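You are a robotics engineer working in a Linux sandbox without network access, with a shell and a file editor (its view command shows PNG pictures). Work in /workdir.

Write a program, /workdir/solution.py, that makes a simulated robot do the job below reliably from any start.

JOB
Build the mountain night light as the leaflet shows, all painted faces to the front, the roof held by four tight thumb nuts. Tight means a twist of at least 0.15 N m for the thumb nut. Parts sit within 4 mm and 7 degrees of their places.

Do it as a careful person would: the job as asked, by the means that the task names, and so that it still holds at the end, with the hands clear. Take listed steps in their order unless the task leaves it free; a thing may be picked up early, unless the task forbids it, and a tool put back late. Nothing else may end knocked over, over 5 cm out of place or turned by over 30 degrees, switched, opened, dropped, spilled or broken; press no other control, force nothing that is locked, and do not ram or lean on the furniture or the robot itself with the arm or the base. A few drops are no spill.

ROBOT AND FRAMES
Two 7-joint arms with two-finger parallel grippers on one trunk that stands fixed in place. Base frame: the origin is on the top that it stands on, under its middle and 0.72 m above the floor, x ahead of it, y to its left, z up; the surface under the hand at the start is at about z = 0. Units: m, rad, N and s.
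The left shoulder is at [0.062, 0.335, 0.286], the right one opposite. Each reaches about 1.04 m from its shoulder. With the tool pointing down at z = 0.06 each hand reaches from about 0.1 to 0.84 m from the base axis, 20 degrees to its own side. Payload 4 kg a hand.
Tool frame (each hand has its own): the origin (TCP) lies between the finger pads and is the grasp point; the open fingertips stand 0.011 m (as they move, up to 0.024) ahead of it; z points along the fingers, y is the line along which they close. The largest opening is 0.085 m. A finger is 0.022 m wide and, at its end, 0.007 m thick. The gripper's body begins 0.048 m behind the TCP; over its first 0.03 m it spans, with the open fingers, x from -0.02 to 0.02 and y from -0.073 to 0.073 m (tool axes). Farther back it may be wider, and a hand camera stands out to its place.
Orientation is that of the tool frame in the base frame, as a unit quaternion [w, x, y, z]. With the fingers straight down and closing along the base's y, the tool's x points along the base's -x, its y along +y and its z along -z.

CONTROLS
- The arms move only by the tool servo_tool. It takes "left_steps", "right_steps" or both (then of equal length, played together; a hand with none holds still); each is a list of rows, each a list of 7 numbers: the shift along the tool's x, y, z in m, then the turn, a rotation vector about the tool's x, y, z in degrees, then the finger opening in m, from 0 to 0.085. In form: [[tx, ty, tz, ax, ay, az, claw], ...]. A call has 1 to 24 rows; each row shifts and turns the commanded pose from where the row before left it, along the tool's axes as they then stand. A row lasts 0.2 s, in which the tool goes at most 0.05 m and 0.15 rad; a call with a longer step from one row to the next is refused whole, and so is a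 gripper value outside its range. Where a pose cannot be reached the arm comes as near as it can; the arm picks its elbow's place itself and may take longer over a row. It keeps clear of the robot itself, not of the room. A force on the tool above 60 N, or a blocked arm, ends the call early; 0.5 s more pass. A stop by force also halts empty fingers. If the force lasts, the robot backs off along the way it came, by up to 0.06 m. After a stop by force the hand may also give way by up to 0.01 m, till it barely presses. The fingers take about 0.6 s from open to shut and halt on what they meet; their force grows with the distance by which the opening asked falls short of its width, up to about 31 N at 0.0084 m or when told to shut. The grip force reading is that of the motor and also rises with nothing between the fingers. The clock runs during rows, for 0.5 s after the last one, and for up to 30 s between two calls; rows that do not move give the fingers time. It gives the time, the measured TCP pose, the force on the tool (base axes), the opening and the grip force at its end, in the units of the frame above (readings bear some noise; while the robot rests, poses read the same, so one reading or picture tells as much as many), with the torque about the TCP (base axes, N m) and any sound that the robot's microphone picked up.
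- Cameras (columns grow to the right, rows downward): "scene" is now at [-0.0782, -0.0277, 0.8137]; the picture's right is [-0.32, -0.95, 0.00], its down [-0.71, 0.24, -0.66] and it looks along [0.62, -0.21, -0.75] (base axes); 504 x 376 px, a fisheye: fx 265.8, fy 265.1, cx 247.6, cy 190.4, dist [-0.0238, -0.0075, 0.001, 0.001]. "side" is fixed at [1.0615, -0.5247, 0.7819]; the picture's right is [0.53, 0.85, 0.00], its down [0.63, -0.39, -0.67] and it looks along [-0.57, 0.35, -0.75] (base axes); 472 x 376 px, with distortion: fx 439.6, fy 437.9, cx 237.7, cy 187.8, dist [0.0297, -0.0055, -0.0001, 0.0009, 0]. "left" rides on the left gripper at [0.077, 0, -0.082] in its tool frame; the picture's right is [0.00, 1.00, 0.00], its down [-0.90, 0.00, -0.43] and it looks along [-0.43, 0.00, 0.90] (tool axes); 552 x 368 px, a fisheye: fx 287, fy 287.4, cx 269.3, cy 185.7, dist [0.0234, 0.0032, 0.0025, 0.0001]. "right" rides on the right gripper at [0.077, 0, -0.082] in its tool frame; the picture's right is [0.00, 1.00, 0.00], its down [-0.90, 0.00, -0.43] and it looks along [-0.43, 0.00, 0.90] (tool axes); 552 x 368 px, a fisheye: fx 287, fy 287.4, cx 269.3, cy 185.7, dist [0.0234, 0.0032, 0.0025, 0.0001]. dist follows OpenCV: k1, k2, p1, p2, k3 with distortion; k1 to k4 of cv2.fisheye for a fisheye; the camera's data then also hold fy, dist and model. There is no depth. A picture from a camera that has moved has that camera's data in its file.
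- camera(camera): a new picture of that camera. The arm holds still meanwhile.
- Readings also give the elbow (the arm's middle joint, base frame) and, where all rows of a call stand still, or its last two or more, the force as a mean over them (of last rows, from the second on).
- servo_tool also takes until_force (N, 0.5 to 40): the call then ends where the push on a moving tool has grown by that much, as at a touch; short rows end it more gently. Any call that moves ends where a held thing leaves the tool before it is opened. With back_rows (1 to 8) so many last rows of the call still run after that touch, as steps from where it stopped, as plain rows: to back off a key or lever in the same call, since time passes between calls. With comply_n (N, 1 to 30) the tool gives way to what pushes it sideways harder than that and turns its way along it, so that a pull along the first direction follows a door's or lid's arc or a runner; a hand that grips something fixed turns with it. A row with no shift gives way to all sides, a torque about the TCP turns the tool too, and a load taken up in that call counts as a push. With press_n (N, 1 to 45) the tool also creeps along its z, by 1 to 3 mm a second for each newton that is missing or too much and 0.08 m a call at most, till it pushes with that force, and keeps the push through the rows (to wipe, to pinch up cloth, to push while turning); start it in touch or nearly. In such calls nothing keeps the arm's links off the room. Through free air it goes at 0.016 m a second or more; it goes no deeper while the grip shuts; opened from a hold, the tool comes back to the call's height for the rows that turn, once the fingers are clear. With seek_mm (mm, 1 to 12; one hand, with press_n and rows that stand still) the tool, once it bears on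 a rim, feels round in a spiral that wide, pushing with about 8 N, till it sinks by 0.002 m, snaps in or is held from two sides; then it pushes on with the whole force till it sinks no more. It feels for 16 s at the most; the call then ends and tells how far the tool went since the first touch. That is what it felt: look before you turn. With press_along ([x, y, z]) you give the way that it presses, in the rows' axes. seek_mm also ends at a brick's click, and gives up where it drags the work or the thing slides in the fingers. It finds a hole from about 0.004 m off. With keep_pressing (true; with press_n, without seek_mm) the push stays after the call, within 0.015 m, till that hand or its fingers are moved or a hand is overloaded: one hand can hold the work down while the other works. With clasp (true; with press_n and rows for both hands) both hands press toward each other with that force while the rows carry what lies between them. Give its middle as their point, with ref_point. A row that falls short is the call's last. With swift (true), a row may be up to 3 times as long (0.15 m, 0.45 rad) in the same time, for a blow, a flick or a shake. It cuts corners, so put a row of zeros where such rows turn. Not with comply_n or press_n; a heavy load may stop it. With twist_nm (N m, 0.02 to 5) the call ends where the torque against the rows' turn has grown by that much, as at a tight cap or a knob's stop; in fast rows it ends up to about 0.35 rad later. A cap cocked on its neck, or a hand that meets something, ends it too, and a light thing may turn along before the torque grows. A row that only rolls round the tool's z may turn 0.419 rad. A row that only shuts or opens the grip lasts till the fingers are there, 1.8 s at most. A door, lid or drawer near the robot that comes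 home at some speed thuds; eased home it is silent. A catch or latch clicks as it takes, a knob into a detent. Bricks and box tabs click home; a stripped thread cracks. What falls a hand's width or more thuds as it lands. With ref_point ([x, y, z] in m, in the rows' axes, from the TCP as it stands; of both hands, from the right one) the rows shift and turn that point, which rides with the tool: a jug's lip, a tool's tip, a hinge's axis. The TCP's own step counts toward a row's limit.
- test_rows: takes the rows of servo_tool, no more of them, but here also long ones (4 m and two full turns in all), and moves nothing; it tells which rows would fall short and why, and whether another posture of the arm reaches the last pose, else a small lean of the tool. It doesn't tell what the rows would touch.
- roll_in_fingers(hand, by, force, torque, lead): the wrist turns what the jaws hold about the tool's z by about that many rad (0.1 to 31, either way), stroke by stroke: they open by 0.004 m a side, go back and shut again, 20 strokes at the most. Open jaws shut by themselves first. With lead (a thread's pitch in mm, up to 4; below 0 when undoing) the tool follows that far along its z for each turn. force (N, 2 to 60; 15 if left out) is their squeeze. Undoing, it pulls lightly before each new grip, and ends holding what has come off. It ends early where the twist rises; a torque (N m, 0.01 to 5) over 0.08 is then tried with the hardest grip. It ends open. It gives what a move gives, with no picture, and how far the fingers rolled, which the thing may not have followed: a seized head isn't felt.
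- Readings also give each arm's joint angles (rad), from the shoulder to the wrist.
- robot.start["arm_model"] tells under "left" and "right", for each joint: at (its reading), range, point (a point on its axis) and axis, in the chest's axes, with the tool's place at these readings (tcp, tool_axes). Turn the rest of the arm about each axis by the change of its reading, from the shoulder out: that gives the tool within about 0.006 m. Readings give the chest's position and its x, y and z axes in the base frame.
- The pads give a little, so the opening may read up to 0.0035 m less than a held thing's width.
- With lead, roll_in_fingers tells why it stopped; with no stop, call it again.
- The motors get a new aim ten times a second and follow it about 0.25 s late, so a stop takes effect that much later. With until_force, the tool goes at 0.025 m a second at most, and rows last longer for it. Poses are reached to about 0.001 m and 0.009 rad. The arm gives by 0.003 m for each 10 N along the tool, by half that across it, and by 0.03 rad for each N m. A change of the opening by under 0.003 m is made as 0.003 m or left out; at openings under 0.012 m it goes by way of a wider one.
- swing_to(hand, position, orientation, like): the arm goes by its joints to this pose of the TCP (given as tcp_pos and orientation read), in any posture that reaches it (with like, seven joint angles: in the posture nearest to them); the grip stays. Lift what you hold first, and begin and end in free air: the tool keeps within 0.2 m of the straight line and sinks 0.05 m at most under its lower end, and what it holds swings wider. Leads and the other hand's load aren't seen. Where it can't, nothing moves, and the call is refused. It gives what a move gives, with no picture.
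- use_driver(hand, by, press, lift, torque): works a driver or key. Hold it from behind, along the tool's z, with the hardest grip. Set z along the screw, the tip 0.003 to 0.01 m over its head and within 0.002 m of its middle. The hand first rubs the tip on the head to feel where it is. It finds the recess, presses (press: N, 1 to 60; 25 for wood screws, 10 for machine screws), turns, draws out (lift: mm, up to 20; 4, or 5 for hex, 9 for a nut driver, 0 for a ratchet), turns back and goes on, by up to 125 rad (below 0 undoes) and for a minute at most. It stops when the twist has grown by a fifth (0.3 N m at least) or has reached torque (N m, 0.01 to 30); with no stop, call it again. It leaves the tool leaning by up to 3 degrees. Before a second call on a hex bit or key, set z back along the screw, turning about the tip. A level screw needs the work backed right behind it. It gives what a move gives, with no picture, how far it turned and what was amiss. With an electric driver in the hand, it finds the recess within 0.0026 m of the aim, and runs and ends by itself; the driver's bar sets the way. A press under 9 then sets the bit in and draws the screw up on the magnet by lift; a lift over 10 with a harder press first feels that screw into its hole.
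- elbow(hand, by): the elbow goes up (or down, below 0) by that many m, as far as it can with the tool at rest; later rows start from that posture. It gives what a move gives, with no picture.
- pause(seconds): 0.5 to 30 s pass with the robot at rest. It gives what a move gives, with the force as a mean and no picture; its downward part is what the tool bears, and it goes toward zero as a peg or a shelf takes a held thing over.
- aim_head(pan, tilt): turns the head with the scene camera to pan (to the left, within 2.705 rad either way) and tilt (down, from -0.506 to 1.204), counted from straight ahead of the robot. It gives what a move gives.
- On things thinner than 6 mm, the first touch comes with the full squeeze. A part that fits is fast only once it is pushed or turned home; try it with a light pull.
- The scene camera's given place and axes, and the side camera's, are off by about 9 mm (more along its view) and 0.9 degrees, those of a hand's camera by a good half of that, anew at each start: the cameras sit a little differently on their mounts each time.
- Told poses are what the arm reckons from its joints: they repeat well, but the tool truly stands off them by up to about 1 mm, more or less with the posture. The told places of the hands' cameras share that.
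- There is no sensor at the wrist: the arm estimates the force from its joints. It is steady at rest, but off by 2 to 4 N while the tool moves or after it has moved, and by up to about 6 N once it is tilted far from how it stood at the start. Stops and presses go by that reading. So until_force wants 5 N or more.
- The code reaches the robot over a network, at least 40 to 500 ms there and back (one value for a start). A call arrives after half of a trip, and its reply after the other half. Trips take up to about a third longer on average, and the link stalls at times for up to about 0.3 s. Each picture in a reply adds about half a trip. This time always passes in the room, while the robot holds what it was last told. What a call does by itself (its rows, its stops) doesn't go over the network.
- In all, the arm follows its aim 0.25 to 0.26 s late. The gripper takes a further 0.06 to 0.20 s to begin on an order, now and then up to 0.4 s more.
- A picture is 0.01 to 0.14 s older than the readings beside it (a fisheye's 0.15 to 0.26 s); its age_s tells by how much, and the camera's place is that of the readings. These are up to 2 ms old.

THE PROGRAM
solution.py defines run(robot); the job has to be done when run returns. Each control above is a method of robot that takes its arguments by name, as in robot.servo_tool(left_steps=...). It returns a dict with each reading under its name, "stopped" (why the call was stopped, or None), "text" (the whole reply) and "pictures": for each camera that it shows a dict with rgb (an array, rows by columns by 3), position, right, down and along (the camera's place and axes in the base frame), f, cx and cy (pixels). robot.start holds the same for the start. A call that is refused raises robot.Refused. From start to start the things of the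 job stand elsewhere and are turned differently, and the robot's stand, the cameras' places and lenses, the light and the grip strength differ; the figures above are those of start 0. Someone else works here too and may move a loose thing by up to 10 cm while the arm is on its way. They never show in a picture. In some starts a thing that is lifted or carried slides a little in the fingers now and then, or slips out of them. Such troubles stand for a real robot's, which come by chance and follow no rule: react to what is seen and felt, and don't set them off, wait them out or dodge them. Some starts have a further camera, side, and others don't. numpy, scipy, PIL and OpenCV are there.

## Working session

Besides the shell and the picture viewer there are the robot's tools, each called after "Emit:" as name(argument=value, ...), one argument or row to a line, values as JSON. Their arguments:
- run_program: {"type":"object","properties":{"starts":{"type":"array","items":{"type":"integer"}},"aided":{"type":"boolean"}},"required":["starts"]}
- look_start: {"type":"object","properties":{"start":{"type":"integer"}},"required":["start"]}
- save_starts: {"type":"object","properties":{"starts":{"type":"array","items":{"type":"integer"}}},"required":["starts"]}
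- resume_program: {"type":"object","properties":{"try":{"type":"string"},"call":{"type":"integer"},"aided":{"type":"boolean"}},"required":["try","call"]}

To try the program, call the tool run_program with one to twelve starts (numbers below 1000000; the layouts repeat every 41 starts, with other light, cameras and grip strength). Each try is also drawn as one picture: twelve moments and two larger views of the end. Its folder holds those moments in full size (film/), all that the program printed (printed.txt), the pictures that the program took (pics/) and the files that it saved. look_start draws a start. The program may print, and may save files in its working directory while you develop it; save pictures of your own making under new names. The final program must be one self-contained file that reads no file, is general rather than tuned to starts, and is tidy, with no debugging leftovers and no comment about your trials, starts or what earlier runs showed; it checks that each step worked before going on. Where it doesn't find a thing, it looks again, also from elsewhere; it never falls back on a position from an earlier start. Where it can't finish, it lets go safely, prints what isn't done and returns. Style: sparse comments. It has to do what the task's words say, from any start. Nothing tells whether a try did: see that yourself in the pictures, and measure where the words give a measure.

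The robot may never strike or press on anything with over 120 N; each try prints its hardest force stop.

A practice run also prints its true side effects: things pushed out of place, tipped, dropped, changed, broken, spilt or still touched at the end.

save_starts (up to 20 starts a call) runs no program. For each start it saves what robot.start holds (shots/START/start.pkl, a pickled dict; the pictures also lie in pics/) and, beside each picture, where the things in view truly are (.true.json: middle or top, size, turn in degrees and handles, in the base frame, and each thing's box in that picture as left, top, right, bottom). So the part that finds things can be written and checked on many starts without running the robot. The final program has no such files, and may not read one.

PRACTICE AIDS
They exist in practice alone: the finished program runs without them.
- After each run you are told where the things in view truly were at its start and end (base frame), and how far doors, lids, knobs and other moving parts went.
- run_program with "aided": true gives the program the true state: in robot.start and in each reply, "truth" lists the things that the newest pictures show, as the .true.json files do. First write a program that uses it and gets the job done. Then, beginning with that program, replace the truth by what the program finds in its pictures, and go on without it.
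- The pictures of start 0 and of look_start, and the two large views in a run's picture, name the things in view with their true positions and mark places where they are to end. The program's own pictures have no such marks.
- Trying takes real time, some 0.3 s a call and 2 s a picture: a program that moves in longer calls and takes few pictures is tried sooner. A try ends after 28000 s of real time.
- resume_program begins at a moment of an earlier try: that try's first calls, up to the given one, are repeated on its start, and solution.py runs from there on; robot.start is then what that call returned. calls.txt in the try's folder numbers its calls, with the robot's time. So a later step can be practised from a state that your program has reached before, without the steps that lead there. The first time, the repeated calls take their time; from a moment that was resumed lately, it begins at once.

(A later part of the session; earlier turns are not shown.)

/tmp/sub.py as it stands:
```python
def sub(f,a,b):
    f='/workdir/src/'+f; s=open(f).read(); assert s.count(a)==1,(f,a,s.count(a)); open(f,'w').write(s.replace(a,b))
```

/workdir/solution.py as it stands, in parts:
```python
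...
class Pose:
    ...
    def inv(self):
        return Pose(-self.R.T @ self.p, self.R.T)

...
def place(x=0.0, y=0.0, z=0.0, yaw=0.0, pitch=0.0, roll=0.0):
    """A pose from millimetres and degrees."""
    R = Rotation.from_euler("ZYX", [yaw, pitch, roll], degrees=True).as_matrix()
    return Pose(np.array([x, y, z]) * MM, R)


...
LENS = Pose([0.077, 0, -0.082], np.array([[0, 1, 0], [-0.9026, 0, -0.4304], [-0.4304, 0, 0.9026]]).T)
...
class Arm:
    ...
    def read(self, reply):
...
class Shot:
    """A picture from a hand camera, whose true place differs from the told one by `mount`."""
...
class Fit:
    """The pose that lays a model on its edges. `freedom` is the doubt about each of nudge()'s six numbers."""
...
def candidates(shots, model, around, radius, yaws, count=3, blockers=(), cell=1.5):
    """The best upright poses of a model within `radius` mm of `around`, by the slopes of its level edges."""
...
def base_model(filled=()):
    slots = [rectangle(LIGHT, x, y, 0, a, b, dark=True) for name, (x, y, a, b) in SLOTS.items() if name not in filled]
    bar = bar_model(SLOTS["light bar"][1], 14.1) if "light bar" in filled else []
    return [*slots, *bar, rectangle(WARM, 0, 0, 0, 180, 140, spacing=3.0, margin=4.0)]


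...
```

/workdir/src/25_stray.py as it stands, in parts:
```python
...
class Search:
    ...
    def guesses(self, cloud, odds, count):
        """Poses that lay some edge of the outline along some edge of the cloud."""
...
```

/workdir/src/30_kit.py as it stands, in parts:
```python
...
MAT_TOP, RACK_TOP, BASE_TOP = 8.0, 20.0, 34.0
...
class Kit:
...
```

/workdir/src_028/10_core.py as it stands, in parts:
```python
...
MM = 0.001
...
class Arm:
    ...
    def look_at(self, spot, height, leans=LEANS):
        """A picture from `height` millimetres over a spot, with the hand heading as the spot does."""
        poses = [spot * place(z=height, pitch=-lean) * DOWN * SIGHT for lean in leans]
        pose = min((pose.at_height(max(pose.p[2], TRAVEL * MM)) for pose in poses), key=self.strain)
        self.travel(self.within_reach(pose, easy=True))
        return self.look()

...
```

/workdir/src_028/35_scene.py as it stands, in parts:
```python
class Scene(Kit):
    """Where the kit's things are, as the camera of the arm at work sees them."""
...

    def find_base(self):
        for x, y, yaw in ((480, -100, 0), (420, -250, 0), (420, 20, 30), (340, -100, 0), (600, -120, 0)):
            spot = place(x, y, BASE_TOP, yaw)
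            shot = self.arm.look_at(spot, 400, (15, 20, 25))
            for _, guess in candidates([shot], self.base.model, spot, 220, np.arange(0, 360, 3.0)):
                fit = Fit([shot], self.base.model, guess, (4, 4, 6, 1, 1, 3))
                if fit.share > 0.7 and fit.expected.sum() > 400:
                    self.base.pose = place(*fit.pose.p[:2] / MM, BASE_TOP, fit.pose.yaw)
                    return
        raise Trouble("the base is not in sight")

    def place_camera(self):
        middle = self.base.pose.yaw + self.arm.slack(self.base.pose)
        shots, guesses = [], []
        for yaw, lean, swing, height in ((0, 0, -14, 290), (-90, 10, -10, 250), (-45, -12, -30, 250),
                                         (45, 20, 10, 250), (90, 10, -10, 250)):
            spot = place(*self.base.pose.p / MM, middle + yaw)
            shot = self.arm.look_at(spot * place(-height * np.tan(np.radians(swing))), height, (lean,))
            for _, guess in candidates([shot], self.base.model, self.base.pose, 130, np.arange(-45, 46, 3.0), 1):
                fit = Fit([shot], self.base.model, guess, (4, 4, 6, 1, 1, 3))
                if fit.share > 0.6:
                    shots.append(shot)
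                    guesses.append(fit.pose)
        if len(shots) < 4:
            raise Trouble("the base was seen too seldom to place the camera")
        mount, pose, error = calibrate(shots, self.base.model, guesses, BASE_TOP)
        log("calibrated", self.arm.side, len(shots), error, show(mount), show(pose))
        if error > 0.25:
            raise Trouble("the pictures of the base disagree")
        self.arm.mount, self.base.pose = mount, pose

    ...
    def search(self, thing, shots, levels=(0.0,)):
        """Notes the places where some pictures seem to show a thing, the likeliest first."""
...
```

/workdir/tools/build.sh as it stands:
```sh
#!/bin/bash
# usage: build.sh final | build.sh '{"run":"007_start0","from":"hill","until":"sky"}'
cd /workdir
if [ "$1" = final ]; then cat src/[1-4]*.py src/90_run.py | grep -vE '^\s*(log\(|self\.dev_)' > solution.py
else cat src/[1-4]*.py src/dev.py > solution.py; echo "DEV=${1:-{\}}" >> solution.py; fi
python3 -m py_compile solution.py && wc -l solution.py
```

Emit:
run_program(
  starts=[32],
  aided=true,
)

```text
start 32: the program ran to its end; ended at 288 s after 112 calls; force stops 0; side effects: none; picture: runs/029_start32/film.png
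truly, at the start (base frame, m): night light base middle [0.471, -0.003, 0.079], turned 43.0 degrees; title plate middle [0.379, -0.255, 0.022], turned 43.0 degrees; tent figure middle [0.558, -0.095, 0.029], turned 43.0 degrees; pine figure middle [0.516, -0.135, 0.035], turned 43.0 degrees; cabin figure middle [0.602, -0.054, 0.03], turned 43.0 degrees; forest panel middle [0.354, -0.228, 0.037], turned 43.0 degrees; hill panel middle [0.328, -0.201, 0.042], turned 43.0 degrees; mountain panel middle [0.303, -0.174, 0.054], turned 43.0 degrees; sky panel middle [0.278, -0.147, 0.063], turned 43.0 degrees; side screen middle [0.251, -0.119, 0.063], turned 43.0 degrees; side screen middle [0.224, -0.091, 0.063], turned 43.0 degrees; light bar middle [0.392, 0.081, 0.021], turned 43.0 degrees; night light roof middle [0.592, 0.19, 0.034], turned 43.0 degrees; corner pillar middle [0.619, 0.059, 0.058], turned 43.0 degrees; corner pillar middle [0.654, 0.092, 0.058], turned 43.0 degrees; corner pillar middle [0.689, 0.125, 0.058], turned 43.0 degrees
truly, at the end (base frame, m): night light base middle [0.471, -0.003, 0.079], turned 43.0 degrees; title plate middle [0.379, -0.255, 0.022], turned 43.0 degrees; tent figure middle [0.558, -0.095, 0.029], turned 43.0 degrees; pine figure middle [0.516, -0.135, 0.035], turned 43.0 degrees; cabin figure middle [0.602, -0.054, 0.03], turned 43.0 degrees; forest panel middle [0.354, -0.228, 0.037], turned 43.0 degrees; hill panel middle [0.328, -0.201, 0.042], turned 43.0 degrees; mountain panel middle [0.303, -0.174, 0.054], turned 43.0 degrees; sky panel middle [0.278, -0.147, 0.063], turned 43.0 degrees; side screen middle [0.251, -0.119, 0.063], turned 43.0 degrees; side screen middle [0.224, -0.091, 0.063], turned 43.0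 degrees; light bar middle [0.392, 0.081, 0.021], turned 43.0 degrees; night light roof middle [0.592, 0.19, 0.034], turned 43.0 degrees; corner pillar middle [0.619, 0.059, 0.058], turned 43.0 degrees; corner pillar middle [0.654, 0.092, 0.058], turned 43.0 degrees; corner pillar middle [0.689, 0.125, 0.058], turned 43.0 degrees
```

```bash
cd /workdir; cat runs/029_start32/log.txt | cut -c1-330 | grep -v "^left_\|^chest\|^head"
```

```text
[16 20s] still 0 [ 0.06  0.09  0.08 -0.03  0.11  0.16  0.05  0.05 -0.01  0.01 -0.08  0.08  0.13  0.18  0.11  0.09] [ 0.07  0.13  0.18  0.19  0.07 -0.02 -0.02  0.01  0.08  0.2   0.23 -0.1   0.01 -0.05  0.11 -0.18]
[32 50s] still 3 [0.08 0.2  0.2  0.15 0.   0.05 0.05 0.08 0.04 0.04 0.21 0.25 0.19 0.11 0.05 0.11] [-0.3  -0.3  -0.19 -0.1  -0.03 -0.05 -0.03 -0.13 -0.17 -0.16 -0.29  0.08 -0.17 -0.21 -0.16 -0.34]
[48 102s] still 10 [-0.07  0.02 -0.14 -0.02  0.15  0.09  0.04  0.11  0.09 -0.01 -0.03  0.04  0.11  0.09  0.07  0.09] [ 0.19  0.24  0.18 -0.04  0.04 -0.02  0.31  0.12  0.23 -0.05 -0.03 -0.1   0.01 -0.05 -0.05 -0.02]
[64 186s] still 20 [ 0.17  0.13  0.01  0.07  0.16  0.13  0.    0.01  0.28  0.19  0.05  0.05  0.09  0.02 -0.07  0.02] [-0.21 -0.21 -0.25 -0.26 -0.03  0.1  -0.18 -0.13 -0.17 -0.16 -0.29 -0.15 -0.17 -0.21 -0.27 -0.11]
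[64 186s] t: 186.4
right_tcp_pos: [0.4318, -0.1582, 0.3368]
right_orientation: [0.001, 0.001, 1.0, 0.0]
right_wrist_force: [-1.1, 1.5, 1.0]
right_mean force: [-1.03, 1.59, 0.99]
right_torque: [-0.21, -0.26, 0.02]
right_gripper_width: 0.0851
right_grasp_force: 0.0
right_joint angles: [-0.072, 0.307, -0.691, 1.473, 0.197, 1.433, 2.515]
right_elbow: [0.1819, -0.3461, 0.6881]
right joints allow a turn about the tool's z of: [5.76, -1.396]
[80 206s] pause 0.5 [0.03 0.04 0.02 0.   0.01 0.02 0.02 0.01 0.   0.02 0.03 0.02 0.01 0.02 0.02 0.01] [-0.11 -0.11 -0.11 -0.11 -0.11 -0.11 -0.11 -0.11 -0.11 -0.11 -0.11 -0.11 -0.11 -0.11 -0.11 -0.11]
[96 264s] pause 3 [0.02 0.02 0.03 0.04 0.   0.03 0.02 0.02 0.02 0.01 0.02 0.04 0.02 0.02 0.02 0.02] [-0.11 -0.11 -0.11 -0.11 -0.11 -0.11 -0.11 -0.11 -0.11 -0.11 -0.11 -0.11 -0.11 -0.11 -0.11 -0.11]
[96 264s] t: 264.1
right_tcp_pos: [0.4318, -0.1582, 0.3368]
right_orientation: [0.001, 0.001, 1.0, 0.0]
right_wrist_force: [-1.0, 1.6, 1.0]
right_mean force: [-1.08, 1.6, 1.03]
right_torque: [-0.24, -0.25, 0.02]
right_gripper_width: 0.0851
right_grasp_force: 0.1
right_joint angles: [-0.072, 0.307, -0.691, 1.473, 0.197, 1.433, 2.515]
right_elbow: [0.1819, -0.3461, 0.6881]
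[112 288s] jaws [0.04 0.05 0.03 0.02 0.03 0.04 0.01 0.02 0.01 0.05 0.02 0.02 0.02 0.03 0.02 0.04] [-0.11 -0.11 -0.11 -0.11 -0.11 -0.11 -0.11 -0.11 -0.11 -0.11 -0.11 -0.11 -0.11 -0.11 -0.11 -0.11]
```

```bash
cd /workdir; ls runs/028_start40/pics | grep png | sort -n | head -75 | tr '\n' ' '; echo; ls runs/028_start33/pics | grep png | sort -n | head -30 | tr '\n' ' '; cat runs/028_start40/pics/$(ls runs/028_start40/pics | grep right.json | sort -n | sed -n 3p); awk '{printf "%s:%s%s ",$1,$2,substr($4,1,1)}' runs/028_start40/calls.txt | cut -c550-2300
```

```text
000_left.png 000_right.png 000_scene.png 000_side.png 007_right.png 011_right.png 015_right.png 018_right.png 022_right.png 026_right.png 034_left.png 038_left.png 042_left.png 046_left.png 049_left.png 056_right.png 060_right.png 063_right.png 067_right.png 072_right.png 084_right.png 089_right.png 115_left.png 118_left.png 121_left.png 129_right.png 134_right.png 188_left.png 191_left.png 194_left.png 202_right.png 206_right.png 261_left.png 264_left.png 268_left.png 275_right.png 279_right.png 289_left.png 292_left.png 295_left.png 303_right.png 307_right.png 327_left.png 330_left.png 333_left.png 337_right.png 341_right.png 365_left.png 368_left.png 371_left.png 378_right.png 382_right.png 400_left.png 404_left.png 407_left.png 411_right.png 415_right.png 432_right.png 441_right.png 445_right.png 454_right.png 463_right.png 467_right.png 476_right.png 485_right.png 489_right.png 498_right.png 508_right.png 512_right.png 524_right.png 533_right.png 537_right.png 546_right.png 555_right.png 559_right.png 
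000_left.png 000_right.png 000_scene.png 000_side.png 007_right.png 010_right.png 014_right.png 018_right.png 022_right.png 025_right.png 033_left.png 037_left.png 040_left.png 044_left.png 047_left.png 056_left.png 059_left.png 063_left.png 066_left.png 070_left.png 073_left.png 077_left.png 080_left.png 084_left.png 087_left.png 092_left.png 103_left.png 107_left.png 119_left.png 129_left.png {"position": [0.5477, -0.1134, 0.3227], "right": [0.3585, -0.9335, -0.0013], "down": [-0.8419, -0.3239, 0.4316], "along": [-0.4034, -0.1536, -0.902], "f": 287.0, "cx": 269.3, "cy": 185.7, "fy": 287.4, "dist": [0.0234, 0.0032, 0.0025, 0.0001], "model": "fisheye", "age_s": 0.188} 62:139.3s 63:140.6s 64:143.8s 65:145.0p 66:145.3c 67:146.4s 68:148.4s 69:149.7p 70:149.9c 71:151.1s 72:156.6s 73:159.4s 74:160.4s 75:163.3s 76:164.3s 77:166.6s 78:167.6s 79:168.9s 80:169.9s 81:173.8s 82:174.8s 83:176.7s 84:177.7s 85:179.8s 86:180.8s 87:182.1s 88:184.2s 89:189.0s 90:189.9s 91:191.2p 92:191.5c 93:192.8s 94:194.0p 95:194.3c 96:195.6s 97:196.9p 98:197.2c 99:202.2s 100:204.1s 101:205.4s 102:206.9e 103:208.2s 104:209.5p 105:209.8c 106:210.9s 107:212.9s 108:214.1p 109:214.4c 110:215.5s 111:220.0s 112:220.9s 113:224.7s 114:225.6s 115:226.6s 116:228.4s 117:229.3s 118:230.3s 119:232.1s 120:233.1s 121:234.1s 122:236.4s 123:237.3s 124:238.3s 125:240.1s 126:241.0s 127:242.0s 128:244.1s 129:245.1s 130:246.0s 131:248.1s 132:249.1s 133:250.0s 134:252.0s 135:253.0s 136:254.0s 137:256.4s 138:257.3s 139:258.3s 140:260.7s 141:261.7s 142:262.7s 143:264.9s 144:265.9s 145:266.9s 146:269.1s 147:270.1s 148:271.1s 149:273.0s 150:273.9s 151:274.9s 152:277.0s 153:278.0s 154:280.1s 155:284.7s 156:285.6s 157:286.9p 158:287.2c 159:288.5s 160:289.7p 161:290.0c 162:291.3s 163:292.6p 164:292.9c 165:298.2s 166:300.1s 167:301.4s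 168:302.5e 169:303.9s 170:305.1p 171:305.4c 172:306.7s 173:308.7s 174:309.9p 175:310.2c 176:311.3s 177:316.2s 178:317.1s 179:320.5s 180:321.5s 181:322.4s 182:324.5s 183:325.5s 184:326.4s 185:328.3s 186:329.2s 187:330.2s 188:332.6s 189:333.6s 190:334.6s 191:336.8s 192:337.7s 193:338.7s 194:340.8s 195:341.8s 196:342.8s 197:344.8s 198:345.7s 199:346.7s 200:348.3s 201:349.2s 202:351.7s 203:352.6s 204:353.6s 205:355.6s 206:356.5s 207:357.5s 208:359.3s 209:360.2s 210:361.2s 211:363.4s 212:364.4s 213:365.3s 214:367.3s 215:368.3s 216:369.2s 217:371.7s 218:372.6s 219:373.6s 220:375.7s 221:376.6s 222:378.7s 223:383.5s 224:38
```

```bash
cd /workdir; python3 - <<'E'
import cv2,numpy as np
d='runs/028_start40/pics/'
T=[]
for f in ('115_left','188_left','289_left','400_left'):
    im=cv2.imread(d+f+'.png')[100:270,170:380]; im=cv2.resize(im,(420,340),interpolation=cv2.INTER_CUBIC); cv2.putText(im,f,(4,16),0,.5,(0,255,255),1); T.append(im)
for f in ('089_right','415_right'):
    im=cv2.imread(d+f+'.png')[14:354,70:490].copy(); cv2.putText(im,f,(4,16),0,.5,(0,255,255),1); T.append(im)
cv2.imwrite('view/t40.png',np.vstack([np.hstack(T[:3]),np.hstack(T[3:])]))
E
```

```text
(no output)
```

View /workdir/view/t40.png

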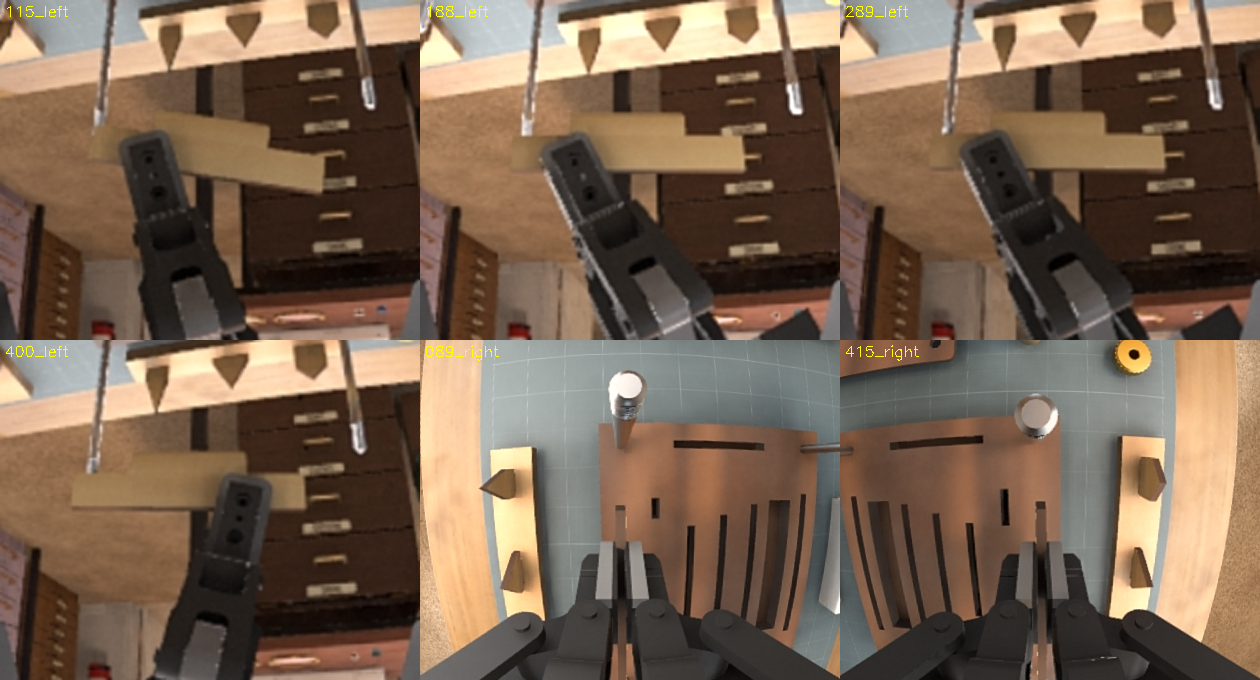

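```bash
cd /workdir; python3 - <<'E'
import cv2,numpy as np,glob,os,json
def tile(f):
    im=cv2.resize(cv2.imread(f),(276,184),interpolation=cv2.INTER_AREA); cv2.putText(im,f.split('start')[1].replace('/pics',''),(4,16),0,.45,(0,255,255),1); return im
rows=[np.hstack([tile(f'runs/028_start33/pics/{k}_left.png') for k in ('033','037','040','044','047')]),np.hstack([tile(f'runs/028_start33/pics/{k}_left.png') for k in ('059','063','066','070','073')])]
for s in (28,36):
    F=sorted([p for p in glob.glob(f'runs/028_start{s}/pics/*.png') if p.endswith(('left.png','right.png'))],key=lambda p:int(os.path.basename(p).split('_')[0]))
    F=[f for f in F[-30:] if json.load(open(f[:-3]+'json'))['position'][2]<.33][-5:]
    rows.append(np.hstack([tile(f) for f in F]))
    print(s,[(os.path.basename(f),json.load(open(f[:-3]+'json'))['position']) for f in F])
cv2.imwrite('view/m.png',np.vstack(rows))
E
```

```text
28 [('532_right.png', [0.7894, -0.2899, 0.2905]), ('547_right.png', [0.7913, -0.2903, 0.2897]), ('551_right.png', [0.7339, -0.3115, 0.2908]), ('594_right.png', [0.7857, -0.2391, 0.2914]), ('610_right.png', [0.725, -0.2528, 0.2911])]
36 [('491_left.png', [0.7048, 0.0239, 0.2921]), ('506_left.png', [0.7058, 0.0238, 0.2915]), ('509_left.png', [0.748, 0.0596, 0.2995]), ('554_left.png', [0.7815, 0.1002, 0.303]), ('608_left.png', [0.7218, 0.0791, 0.2918])]
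```

View /workdir/view/m.png

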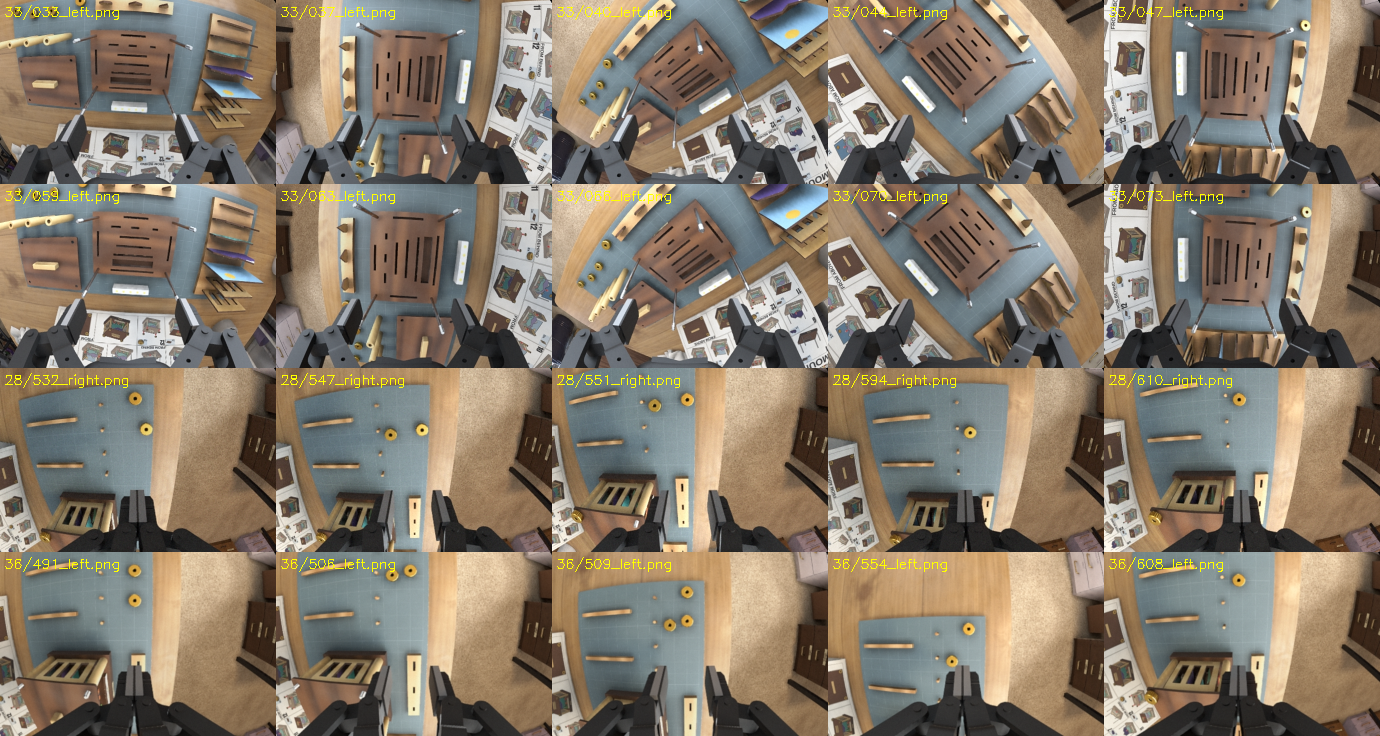

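```bash
cd /workdir; cat > tools/calib.py <<'E'
"""replay place_camera's fits on saved pics: calib.py RUN_startN x y yaw side k1 k2 .."""
import sys,json,glob,os; exec(open('solution.py').read()); from PIL import Image
def log(*a): pass
def shot_of(f,opening=85):
    p=json.load(open(f[:-3]+'json')); p['rgb']=np.array(Image.open(f).convert('RGB')); s=Shot(p,Pose(),Pose(),opening); return Shot(p,Pose(),s.told*LENS.inv(),opening)
def pics(run,side): return sorted(glob.glob(f'runs/{run}/pics/*_{side}.png'),key=lambda p:int(os.path.basename(p).split('_')[0]))
B={28:(485,-180,2),29:(446,-41,39),31:(444,-3,40),32:(471,-3,43),33:(459,14,40),34:(463,-31,43),35:(451,-36,41),36:(481,-2,39),38:(459,8,46),40:(475,-141,4)}
if __name__=='__main__':
  for n in map(int,sys.argv[1:]):
    base=place(*B[n][:2],34,B[n][2]); m=base_model()
    for side,a in (('right',2),('left',1)):
        out=[]
        for f in pics(f'028_start{n}',side)[a:a+5]:
            s=shot_of(f); c=candidates([s],m,base,130,np.arange(-45,46,3.),3)
            out.append([[round(float(Fit([s],m,g,(4,4,6,1,1,3),(),r).share),2) for _,g in c[:k]] for r,k in (((4,2.5,1.8),3),((6,4,2.5,1.8),1))])
        print(n,side,*out)
E
python3 tools/calib.py 33 40 28 29 31 34
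```

```text
33 right [[0.99, 0.63, 0.62], [0.99]] [[0.99, 0.63, 0.35], [0.99]] [[0.97, 0.66, 0.39], [0.97]] [[0.99, 0.35, 0.44], [0.99]] [[0.99, 0.62, 0.35], [0.99]]
33 left [[0.98, 0.37, 0.36], [0.98]] [[0.43, 0.42, 0.99], [0.43]] [[0.71, 0.63, 0.38], [0.99]] [[0.43, 0.99, 0.43], [0.43]] [[0.42, 0.4, 0.98], [0.42]]
40 right [[0.99, 0.64, 0.37], [0.99]] [[0.99, 0.63, 0.34], [0.99]] [[0.99, 0.67, 0.36], [0.99]] [[0.99, 0.62, 0.35], [0.99]] [[0.99, 0.62, 0.36], [0.99]]
40 left [[0.99, 0.63, 0.61], [0.99]] [[0.99, 0.61, 0.62], [0.99]] [[0.98, 0.61, 0.63], [0.98]] [[0.99, 0.61, 0.61], [0.99]] [[0.99, 0.63, 0.61], [0.99]]
28 right [[0.99, 0.37, 0.34], [0.99]] [[0.99, 0.36, 0.44], [0.99]] [[0.99, 0.44, 0.39], [0.99]] [[0.98, 0.36, 0.41], [0.98]] [[0.99, 0.62, 0.38], [0.99]]
28 left [[0.99, 0.64, 0.38], [0.99]] [[0.99, 0.62, 0.31], [0.99]] [[0.99, 0.44, 0.44], [0.99]] [[0.99, 0.62, 0.63], [0.99]] [[0.99, 0.63, 0.37], [0.99]]
29 right [[0.99, 0.64, 0.61], [0.99]] [[0.99, 0.62, 0.6], [0.99]] [[0.97, 0.42, 0.39], [0.97]] [[0.99, 0.38, 0.38], [0.99]] [[0.99, 0.62, 0.61], [0.99]]
29 left [[0.98, 0.61, 0.6], [0.98]] [[0.99, 0.44, 0.35], [0.99]] [[0.97, 0.6, 0.41], [0.97]] [[0.99, 0.62, 0.43], [0.99]] [[0.99, 0.43, 0.62], [0.99]]
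31 right [[0.99, 0.63, 0.62], [0.99]] [[0.99, 0.6, 0.63], [0.99]] [[0.97, 0.67, 0.4], [0.97]] [[0.99, 0.62, 0.61], [0.99]] [[0.99, 0.62, 0.27], [0.99]]
31 left [[0.98, 0.61, 0.34], [0.98]] [[0.99, 0.61, 0.36], [0.99]] [[0.98, 0.62, 0.39], [0.98]] [[0.99, 0.61, 0.36], [0.99]] [[0.98, 0.63, 0.35], [0.98]]
34 right [[0.99, 0.64, 0.61], [0.99]] [[0.99, 0.61, 0.34], [0.99]] [[0.99, 0.64, 0.38], [0.99]] [[0.99, 0.35, 0.4], [0.99]] [[0.99, 0.63, 0.36], [0.99]]
34 left [[0.99, 0.34, 0.37], [0.99]] [[0.99, 0.37, 0.37], [0.99]] [[0.97, 0.63, 0.4], [0.97]] [[0.99, 0.38, 0.26], [0.99]] [[0.98, 0.36, 0.38], [0.98]]
```

```bash
cd /workdir; python3 - <<'E'
exec(open('/tmp/sub.py').read())
sub('35_scene.py','''    def find_base(self):
''','''    def sight_base(self, shot, around, radius, yaws):
        """The empty base's pose, if it shows, to a camera whose own place is only roughly known."""
        fit = max((Fit([shot], self.base.model, guess, (4, 4, 6, 1, 1, 3), reaches=(6, 4, 2.5, 1.8))
                   for _, guess in candidates([shot], self.base.model, around, radius, yaws, 6)),
                  key=lambda fit: fit.good.sum())
        log("  sight", fit.share, fit.expected.sum())
        return fit.pose if fit.share > 0.78 and fit.expected.sum() > 400 else None

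    def find_base(self):
''')
sub('35_scene.py','''            shot = self.arm.look_at(spot, 400, (15, 20, 25))
            for _, guess in candidates([shot], self.base.model, spot, 220, np.arange(0, 360, 3.0)):
                fit = Fit([shot], self.base.model, guess, (4, 4, 6, 1, 1, 3))
                if fit.share > 0.7 and fit.expected.sum() > 400:
                    self.base.pose = place(*fit.pose.p[:2] / MM, BASE_TOP, fit.pose.yaw)
                    return
''','''            seen = self.sight_base(self.arm.look_at(spot, 400, (15, 20, 25)), spot, 220, np.arange(0, 360, 3.0))
            if seen:
                self.base.pose = place(*seen.p[:2] / MM, BASE_TOP, seen.yaw)
                return
''')
sub('35_scene.py','''            for _, guess in candidates([shot], self.base.model, self.base.pose, 130, np.arange(-45, 46, 3.0), 1):
                fit = Fit([shot], self.base.model, guess, (4, 4, 6, 1, 1, 3))
                if fit.share > 0.6:
                    shots.append(shot)
                    guesses.append(fit.pose)
''','''            seen = self.sight_base(shot, self.base.pose, 130, np.arange(-45, 46, 3.0))
            if seen:
                shots.append(shot)
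                guesses.append(seen)
''')
E
tools/build.sh '{"cap":310,"until":"pine"}'
cat > /tmp/c2.py <<'E'
__name__='x'; exec(open('tools/calib.py').read()); import time
out=[]
def log(*a): out.append(f'{a[1]:.2f}/{a[2]}')
k=Kit()
for d in sorted(glob.glob('runs/028_*')+glob.glob('runs/027_*')):
    run=d[5:]; R=pics(run,'right')
    if len(R)<8: continue
    out.clear(); t=time.time(); seen=Scene.sight_base(k,shot_of(R[1]),place(480,-100,34),220,np.arange(0,360,3.)); base=place(*seen.p[:2]/MM,34,seen.yaw)
    for f in R[2:7]+pics(run,'left')[1:6]: Scene.sight_base(k,shot_of(f),base,130,np.arange(-45,46,3.))
    print(run,round(base.yaw),*out,round(time.time()-t))
E
python3 /tmp/c2.py
```

```text
1851 solution.py
027_start57 6 0.99/830 0.99/830 0.99/830 0.99/830 0.99/830 0.99/830 0.99/830 0.99/830 0.99/830 0.99/830 1.00/830 8
027_start58 38 1.00/830 0.99/830 0.99/830 0.97/830 1.00/827 0.99/830 0.98/830 0.99/830 0.98/830 0.99/826 0.99/830 7
027_start59 0 0.99/830 0.99/830 0.99/830 0.98/830 1.00/830 0.99/830 0.99/830 0.99/830 0.98/830 0.99/830 0.99/830 8
027_start61 -5 0.99/830 0.99/830 0.99/830 0.99/830 0.99/830 0.99/830 0.99/802 0.99/830 1.00/705 0.99/830 0.99/830 8
027_start62 6 0.99/830 0.99/830 0.99/830 0.96/830 0.99/830 0.99/830 0.99/830 0.99/830 0.98/830 0.99/830 0.99/830 8
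027_start63 39 0.97/830 0.99/830 0.99/830 0.97/830 0.99/830 0.99/830 0.99/830 1.00/830 0.97/830 0.99/830 0.99/830 8
027_start64 0 1.00/830 0.99/830 0.99/830 0.98/830 0.99/830 0.99/830 0.99/828 0.98/830 0.99/723 0.99/830 0.99/830 8
027_start66 42 0.99/830 0.99/830 0.99/830 0.98/830 0.99/830 0.99/830 0.99/830 0.99/830 0.97/830 0.99/830 0.99/830 7
027_start67 -1 0.99/830 0.99/830 0.99/830 0.98/830 0.99/830 0.99/830 0.98/822 0.99/830 0.99/716 0.98/830 0.99/830 7
027_start69 2 0.99/830 0.99/830 1.00/830 0.99/830 1.00/830 0.99/830 0.99/830 0.98/830 0.99/806 0.98/830 0.99/830 8
027_start70 39 0.99/830 0.98/830 0.98/830 0.99/830 0.99/828 0.99/830 0.99/830 0.99/830 0.98/830 0.99/830 0.98/830 8
027_start72 40 0.98/830 0.99/830 0.99/830 0.98/830 0.98/830 0.99/830 0.99/830 0.99/830 0.98/830 0.99/830 0.99/830 8
028_start28 2 0.99/830 0.99/830 0.99/830 0.99/830 0.98/830 0.99/830 0.99/830 0.99/830 0.99/823 0.99/830 0.99/830 8
028_start29 39 0.99/830 0.99/830 0.99/830 0.97/830 0.99/830 0.99/830 0.98/830 0.99/830 0.97/830 0.99/830 0.99/830 8
028_start31 39 0.97/830 0.99/830 0.99/830 0.97/830 0.99/830 0.99/830 0.98/830 0.99/830 0.98/830 0.99/830 0.98/830 8
028_start32 43 1.00/830 0.98/830 0.98/830 0.97/830 0.98/828 0.99/830 0.99/830 0.99/830 0.98/830 0.99/830 0.99/830 7
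028_start33 40 0.98/830 0.99/830 0.99/830 0.97/830 0.99/825 0.99/830 0.98/830 0.99/830 0.99/830 0.99/830 0.98/830 8
028_start34 42 0.99/830 0.99/830 0.99/830 0.99/830 0.99/826 0.99/830 0.99/830 0.99/830 0.97/830 0.99/823 0.98/830 8
028_start35 40 0.99/830 0.99/830 0.99/830 0.97/830 0.99/830 0.99/830 0.98/830 0.99/830 0.99/830 0.99/830 0.98/830 8
028_start36 39 1.00/830 0.99/830 0.99/830 0.98/830 0.99/829 0.99/830 0.99/830 0.99/830 0.97/830 0.99/830 0.99/830 8
028_start38 45 0.98/830 0.99/830 0.99/830 0.98/830 0.99/830 0.99/830 0.99/830 0.99/830 0.97/830 0.99/830 0.98/830 7
028_start40 4 0.99/830 0.99/830 0.99/830 0.99/830 0.99/830 0.99/830 0.99/830 0.99/830 0.98/830 0.99/830 0.99/830 6
```

Emit:
run_program(
  starts=[40],
  aided=true,
)

```text
start 40: the program ran to its end; ended at 313 s after 163 calls; force stops 0; side effects: light title is still touched; picture: runs/030_start40/film.png
truly, at the start (base frame, m): night light base middle [0.475, -0.141, 0.079], turned 4.0 degrees; title plate middle [0.244, -0.277, 0.022], turned 4.0 degrees; tent figure middle [0.484, -0.267, 0.029], turned 4.0 degrees; pine figure middle [0.426, -0.271, 0.035], turned 4.0 degrees; cabin figure middle [0.544, -0.263, 0.03], turned 4.0 degrees; forest panel middle [0.242, -0.24, 0.037], turned 4.0 degrees; hill panel middle [0.239, -0.203, 0.042], turned 4.0 degrees; mountain panel middle [0.237, -0.166, 0.054], turned 4.0 degrees; sky panel middle [0.234, -0.129, 0.063], turned 4.0 degrees; side screen middle [0.231, -0.09, 0.063], turned 4.0 degrees; side screen middle [0.229, -0.051, 0.063], turned 4.0 degrees; light bar middle [0.468, -0.026, 0.021], turned 4.0 degrees; night light roof middle [0.691, -0.069, 0.034], turned 4.0 degrees; corner pillar middle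 [0.629, -0.187, 0.058], turned 4.0 degrees; corner pillar middle [0.677, -0.184, 0.058], turned 4.0 degrees; corner pillar middle [0.725, -0.181, 0.058], turned 4.0 degrees
truly, at the end (base frame, m): night light base middle [0.477, -0.141, 0.079], turned 5.0 degrees; title plate middle [0.482, -0.2, 0.048], turned 4.0 degrees; tent figure middle [0.484, -0.267, 0.029], turned 4.0 degrees; pine figure middle [0.426, -0.271, 0.035], turned 4.0 degrees; cabin figure middle [0.544, -0.263, 0.03], turned 4.0 degrees; forest panel middle [0.242, -0.24, 0.037], turned 4.0 degrees; hill panel middle [0.239, -0.203, 0.042], turned 4.0 degrees; mountain panel middle [0.237, -0.166, 0.054], turned 4.0 degrees; sky panel middle [0.234, -0.129, 0.063], turned 4.0 degrees; side screen middle [0.231, -0.09, 0.063], turned 4.0 degrees; side screen middle [0.229, -0.051, 0.063], turned 4.0 degrees; light bar middle [0.468, -0.026, 0.021], turned 4.0 degrees; night light roof middle [0.691, -0.069, 0.034], turned 4.0 degrees; corner pillar middle [0.629, -0.187, 0.058], turned 4.0 degrees; corner pillar middle [0.677, -0.184, 0.058], turned 4.0 degrees; corner pillar middle [0.725, -0.181, 0.058], turned 4.0 degrees
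title plate File "solution.py", line 1764, in call
    if s.t>DEV.get('cap',2300): raise RuntimeError('dev time cap')
                                ^^^^^^^^^^^^^^^^^^^^^^^^^^^^^^^^^^
RuntimeError: dev time cap
```

```bash
cd /workdir; grep -v "search\|sight" runs/030_start40/log.txt | cut -c1-190 | head -60
```

```text
[0 0s] == survey
[20 39s] calibrated right 5 0.11 [-0.44  3.12  5.31  1.27  0.    0.08] [ 476.49 -140.55   34.24    3.16    0.      0.  ]
[38 76s] calibrated left 5 0.11 [-1.3  -1.48 -0.62  0.24 -0.42 -0.5 ] [ 475.87 -140.19   34.13    3.74    0.      0.  ]
[53 125s] == title plate
[56 129s]   refit panel rack [ 1.07 -1.36  0.09 -0.2 ] 0.96 151
[56 129s]   chose [-19.3   -0.    29.36 180.   -16.   180.  ] 0.88
[62 143s]   gripped [ 0.5  -0.55 -0.42  0.09 -0.01  0.35] 4.0 21.7 [-0.8 -0.9  1.7]
[66 149s]   refit base [ 1.17 -0.83 -0.03 -0.53] 0.99 551
[70 154s]   refit base [-0.14  0.14 -0.21  0.06] 0.99 421
[73 163s]   entry (0, 0) 5 [ 1.42  0.23 11.37] [-1.3  1.9  3.9]
[76 168s]   entry (0, 0) 5 [-0.59  0.14  9.07] [-2.6  1.6  2.5]
[78 172s]   entry (0, 0) 8 [-1.79  0.11  2.27] [-1.8  0.5  3.7]
[80 175s]   entry (0, 0) 10 [ 0.2  -0.1   2.37] [-5.3  0.1  3.7]
[94 197s]   in hand [-0.29 -0.89] 0.69 [ 1.35  5.65 -9.12] 0.73 435
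[94 197s] TROUBLE it does not go in
[97 202s] ==  title plate+1
[100 204s]   refit base [ 1.28 -0.57 -0.02  0.43] 0.98 396
[104 209s]   refit base [-0.13  0.61 -0.19  0.07] 0.98 368
[106 215s]   entry (0, 0) 5 [-0.21 -0.19 18.59] [-0.8 -1.9  1. ]
[108 220s]   entry (0, 0) 8 [0.13 0.39 3.89] [-3.1  0.   4.4]
[120 241s]   in hand [-0.73 -0.66] 0.64 [-0.4  -0.73  1.03] 0.81 434
[120 241s] TROUBLE it does not go in
[123 244s] ==  title plate+2
[126 247s]   refit base [ 0.15 -0.34 -0.01 -0.25] 0.98 411
[130 252s]   refit base [-0.49  0.33 -0.45 -0.12] 0.98 376
[133 261s]   entry (0, 0) 5 [-1.18 -0.12  7.56] [-3.8 -0.8  0.7]
[135 264s]   chose [ 12.53   0.    29.18   0.   -13.   180.  ] 0.0
[141 277s]   gripped [-0.2  -0.08  0.16 -0.24 -0.02 -0.03] 4.0 22.4 [-1.4 -1.4  1.1]
[154 298s]   in hand [ 0.55 -1.02] 0.66 [ 0.68  0.69 -0.27] 0.8 442
[157 301s]   refit base [0.89 0.96 0.35 0.28] 0.99 614
[161 305s]   refit base [ 0.05 -0.57  0.2  -0.05] 0.99 487
[163 312s] Traceback (most recent call last):
  File "solution.py", line 1839, in run
    try: b.attempt(again,*step)
         ~~~~~~~~~^^^^^^^^^^^^^
  File "solution.py", line 1721, in attempt
    return step(*details)
  File "solution.py", line 1828, in again
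    b.mishaps+=kept; kept.clear(); return step(*a)
                                          ~~~~^^^^
  File "solution.py", line 1485, in set_sheet
    return self.set_sheet(sheet)
           ~~~~~~~~~~~~~~^^^^^^^
  File "solution.py", line 1479, in set_sheet
    self.insert(slot, TAB, short)
    ~~~~~~~~~~~^^^^^^^^^^^^^^^^^^
  File "solution.py", line 1250, in insert
    if self.lower(self.bring(seat, rim), rim, rest):
       ~~~~~~~~~~^^^^^^^^^^^^^^^^^^^^^^^^^^^^^^^^^^
  File "solution.py", line 1234, in lower
    arm.feel(goal.raised(rest - 5), force)
    ~~~~~~~~^^^^^^^^^^^^^^^^^^^^^^^^^^^^^^
  File "solution.py", line 216, in feel
    return self.send(self.rows_to(goal, step), until_force=force)
           ~~~~~~~~~^^^^^^^^^^^^^^^^^^^^^^^^^^^^^^^^^^^^^^^^^^^^^
  File "solution.py", line 194, in send
    reply = self.read(self.robot.servo_tool(**{f"{self.side}_steps": steps}, **options))
                      ~~~~~~~~~~~~~~~~~~~~~^^^^^^^^^^^^^^^^^^^^^^^^^^^^^^^^^^^^^^^^^^^^
  File "solution.py", line 1764, in call
    if s.t>DEV.get('cap',2300): raise RuntimeError('dev time cap')
```

```bash
cd /workdir; python3 - <<'E'
import re,glob,numpy as np
D=[]
for f in sorted(glob.glob('runs/02[67]_*/log.txt')+glob.glob('runs/030_*/log.txt')):
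    T=open(f).read(); c=[[float(v) for v in re.findall(r'-?\d+\.?\d*',l.split('calibrated')[1])] for l in T.split('\n') if 'calibrated' in l]
    if len(c)<2: continue
    pe={}; st=None
    for l in T.split('\n'):
        if '] == ' in l: st=l.split('== ')[1].strip()
        if 'entry' in l and '+' not in st: pe.setdefault(st,[]).append(re.search(r'entry (\(.*?\)) (\d+)',l).groups())
    n={k:sum(x[1]=='5' for x in v) for k,v in pe.items()}
    D.append(c[0][11]-c[1][11]); print(f[5:16],'yaw %.0f'%c[0][11],'R-L %.2f %.2f %.2f'%(c[0][8]-c[1][8],c[0][9]-c[1][9],D[-1]),' '.join(f'{k[:7]}:{v}{pe[k][-1][0]}' for k,v in n.items() if v>1))
print(np.mean(D),np.std(D))
E
```

```text
026_start0/ yaw 2 R-L 0.94 0.42 0.06 
026_start10 yaw 5 R-L -0.10 -1.25 -0.02 
026_start11 yaw 46 R-L 0.46 -1.34 -0.13 light b:2(0, 0)
026_start14 yaw -2 R-L 0.69 -0.12 -0.30 mountai:4(0.6, 0) light b:2(0, 0) pillar :2(0, 0) roof:6(0, -0.6)
026_start19 yaw 1 R-L 0.87 -0.16 -0.18 light b:2(0, 0)
026_start2/ yaw 40 R-L -0.41 0.19 -0.30 pine:6(0, -0.6) forest:4(0.6, 0) light b:2(0, 0) nut 3:2(0, 0)
026_start3/ yaw 40 R-L 0.16 0.56 -0.27 
026_start4/ yaw 3 R-L 0.68 0.20 -0.21 tent:6(0, -0.6)
026_start60 yaw 1 R-L 0.29 1.15 0.09 light b:2(0, 0) right s:6(0, -0.6)
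026_start7/ yaw 51 R-L -0.46 0.87 0.13 
026_start8/ yaw 50 R-L 0.96 -0.80 -0.44 light b:2(0, 0)
026_start9/ yaw 6 R-L 0.50 -0.35 -0.19 light b:2(0, 0) sky:6(0, -0.6) pillar :2(0, 0) pillar :2(0, 0) roof:2(0, 0) nut 2:5(0, 0.6)
027_start57 yaw 5 R-L -1.05 0.34 -0.09 light b:2(0, 0) nut 1:2(0, 0)
027_start58 yaw 39 R-L -0.83 -0.78 -0.07 hill:2(0, 0) mountai:2(0, 0) right s:2(0, 0) roof:6(0, -0.6) nut 1:3(-0.6, 0) nut 3:2(0, 0)
027_start59 yaw -0 R-L -0.71 0.47 -0.12 title p:2(0, 0) forest:2(0, 0) light b:2(0, 0) sky:2(0, 0)
027_start61 yaw -5 R-L 0.71 0.22 -0.33 title p:2(0, 0) forest:2(0, 0) light b:2(0, 0) roof:2(0, 0)
027_start62 yaw 6 R-L -0.72 0.02 -0.05 light b:2(0, 0) sky:2(0, 0) right s:2(0, 0) pillar :2(0, 0)
027_start63 yaw 39 R-L -0.01 -0.12 -0.09 hill:3(-0.6, 0) light b:2(0, 0)
027_start64 yaw 0 R-L -0.24 -0.05 -0.15 light b:3(-0.6, 0) left sc:2(0, 0) nut 2:2(0, 0)
027_start66 yaw 42 R-L -0.80 0.37 0.28 hill:2(0, 0) mountai:2(0, 0) light b:2(0, 0) sky:2(0, 0) left sc:3(-0.6, 0) nut 1:3(-0.6, 0) nut 2:5(0, 0.6) nut 3:2(0, 0) nut 4:13(0, 1.2)
027_start67 yaw -1 R-L -0.21 -0.45 0.04 tent:2(0, 0)
027_start69 yaw 2 R-L -0.57 0.07 -0.21 
027_start70 yaw 39 R-L 0.13 -0.18 -0.21 title p:2(0, 0)
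027_start72 yaw 40 R-L -0.22 -0.23 0.15 
030_start40 yaw 3 R-L 0.62 -0.36 -0.58 title p:2(0, 0)
-0.12760000000000044 0.18915136795698742
```

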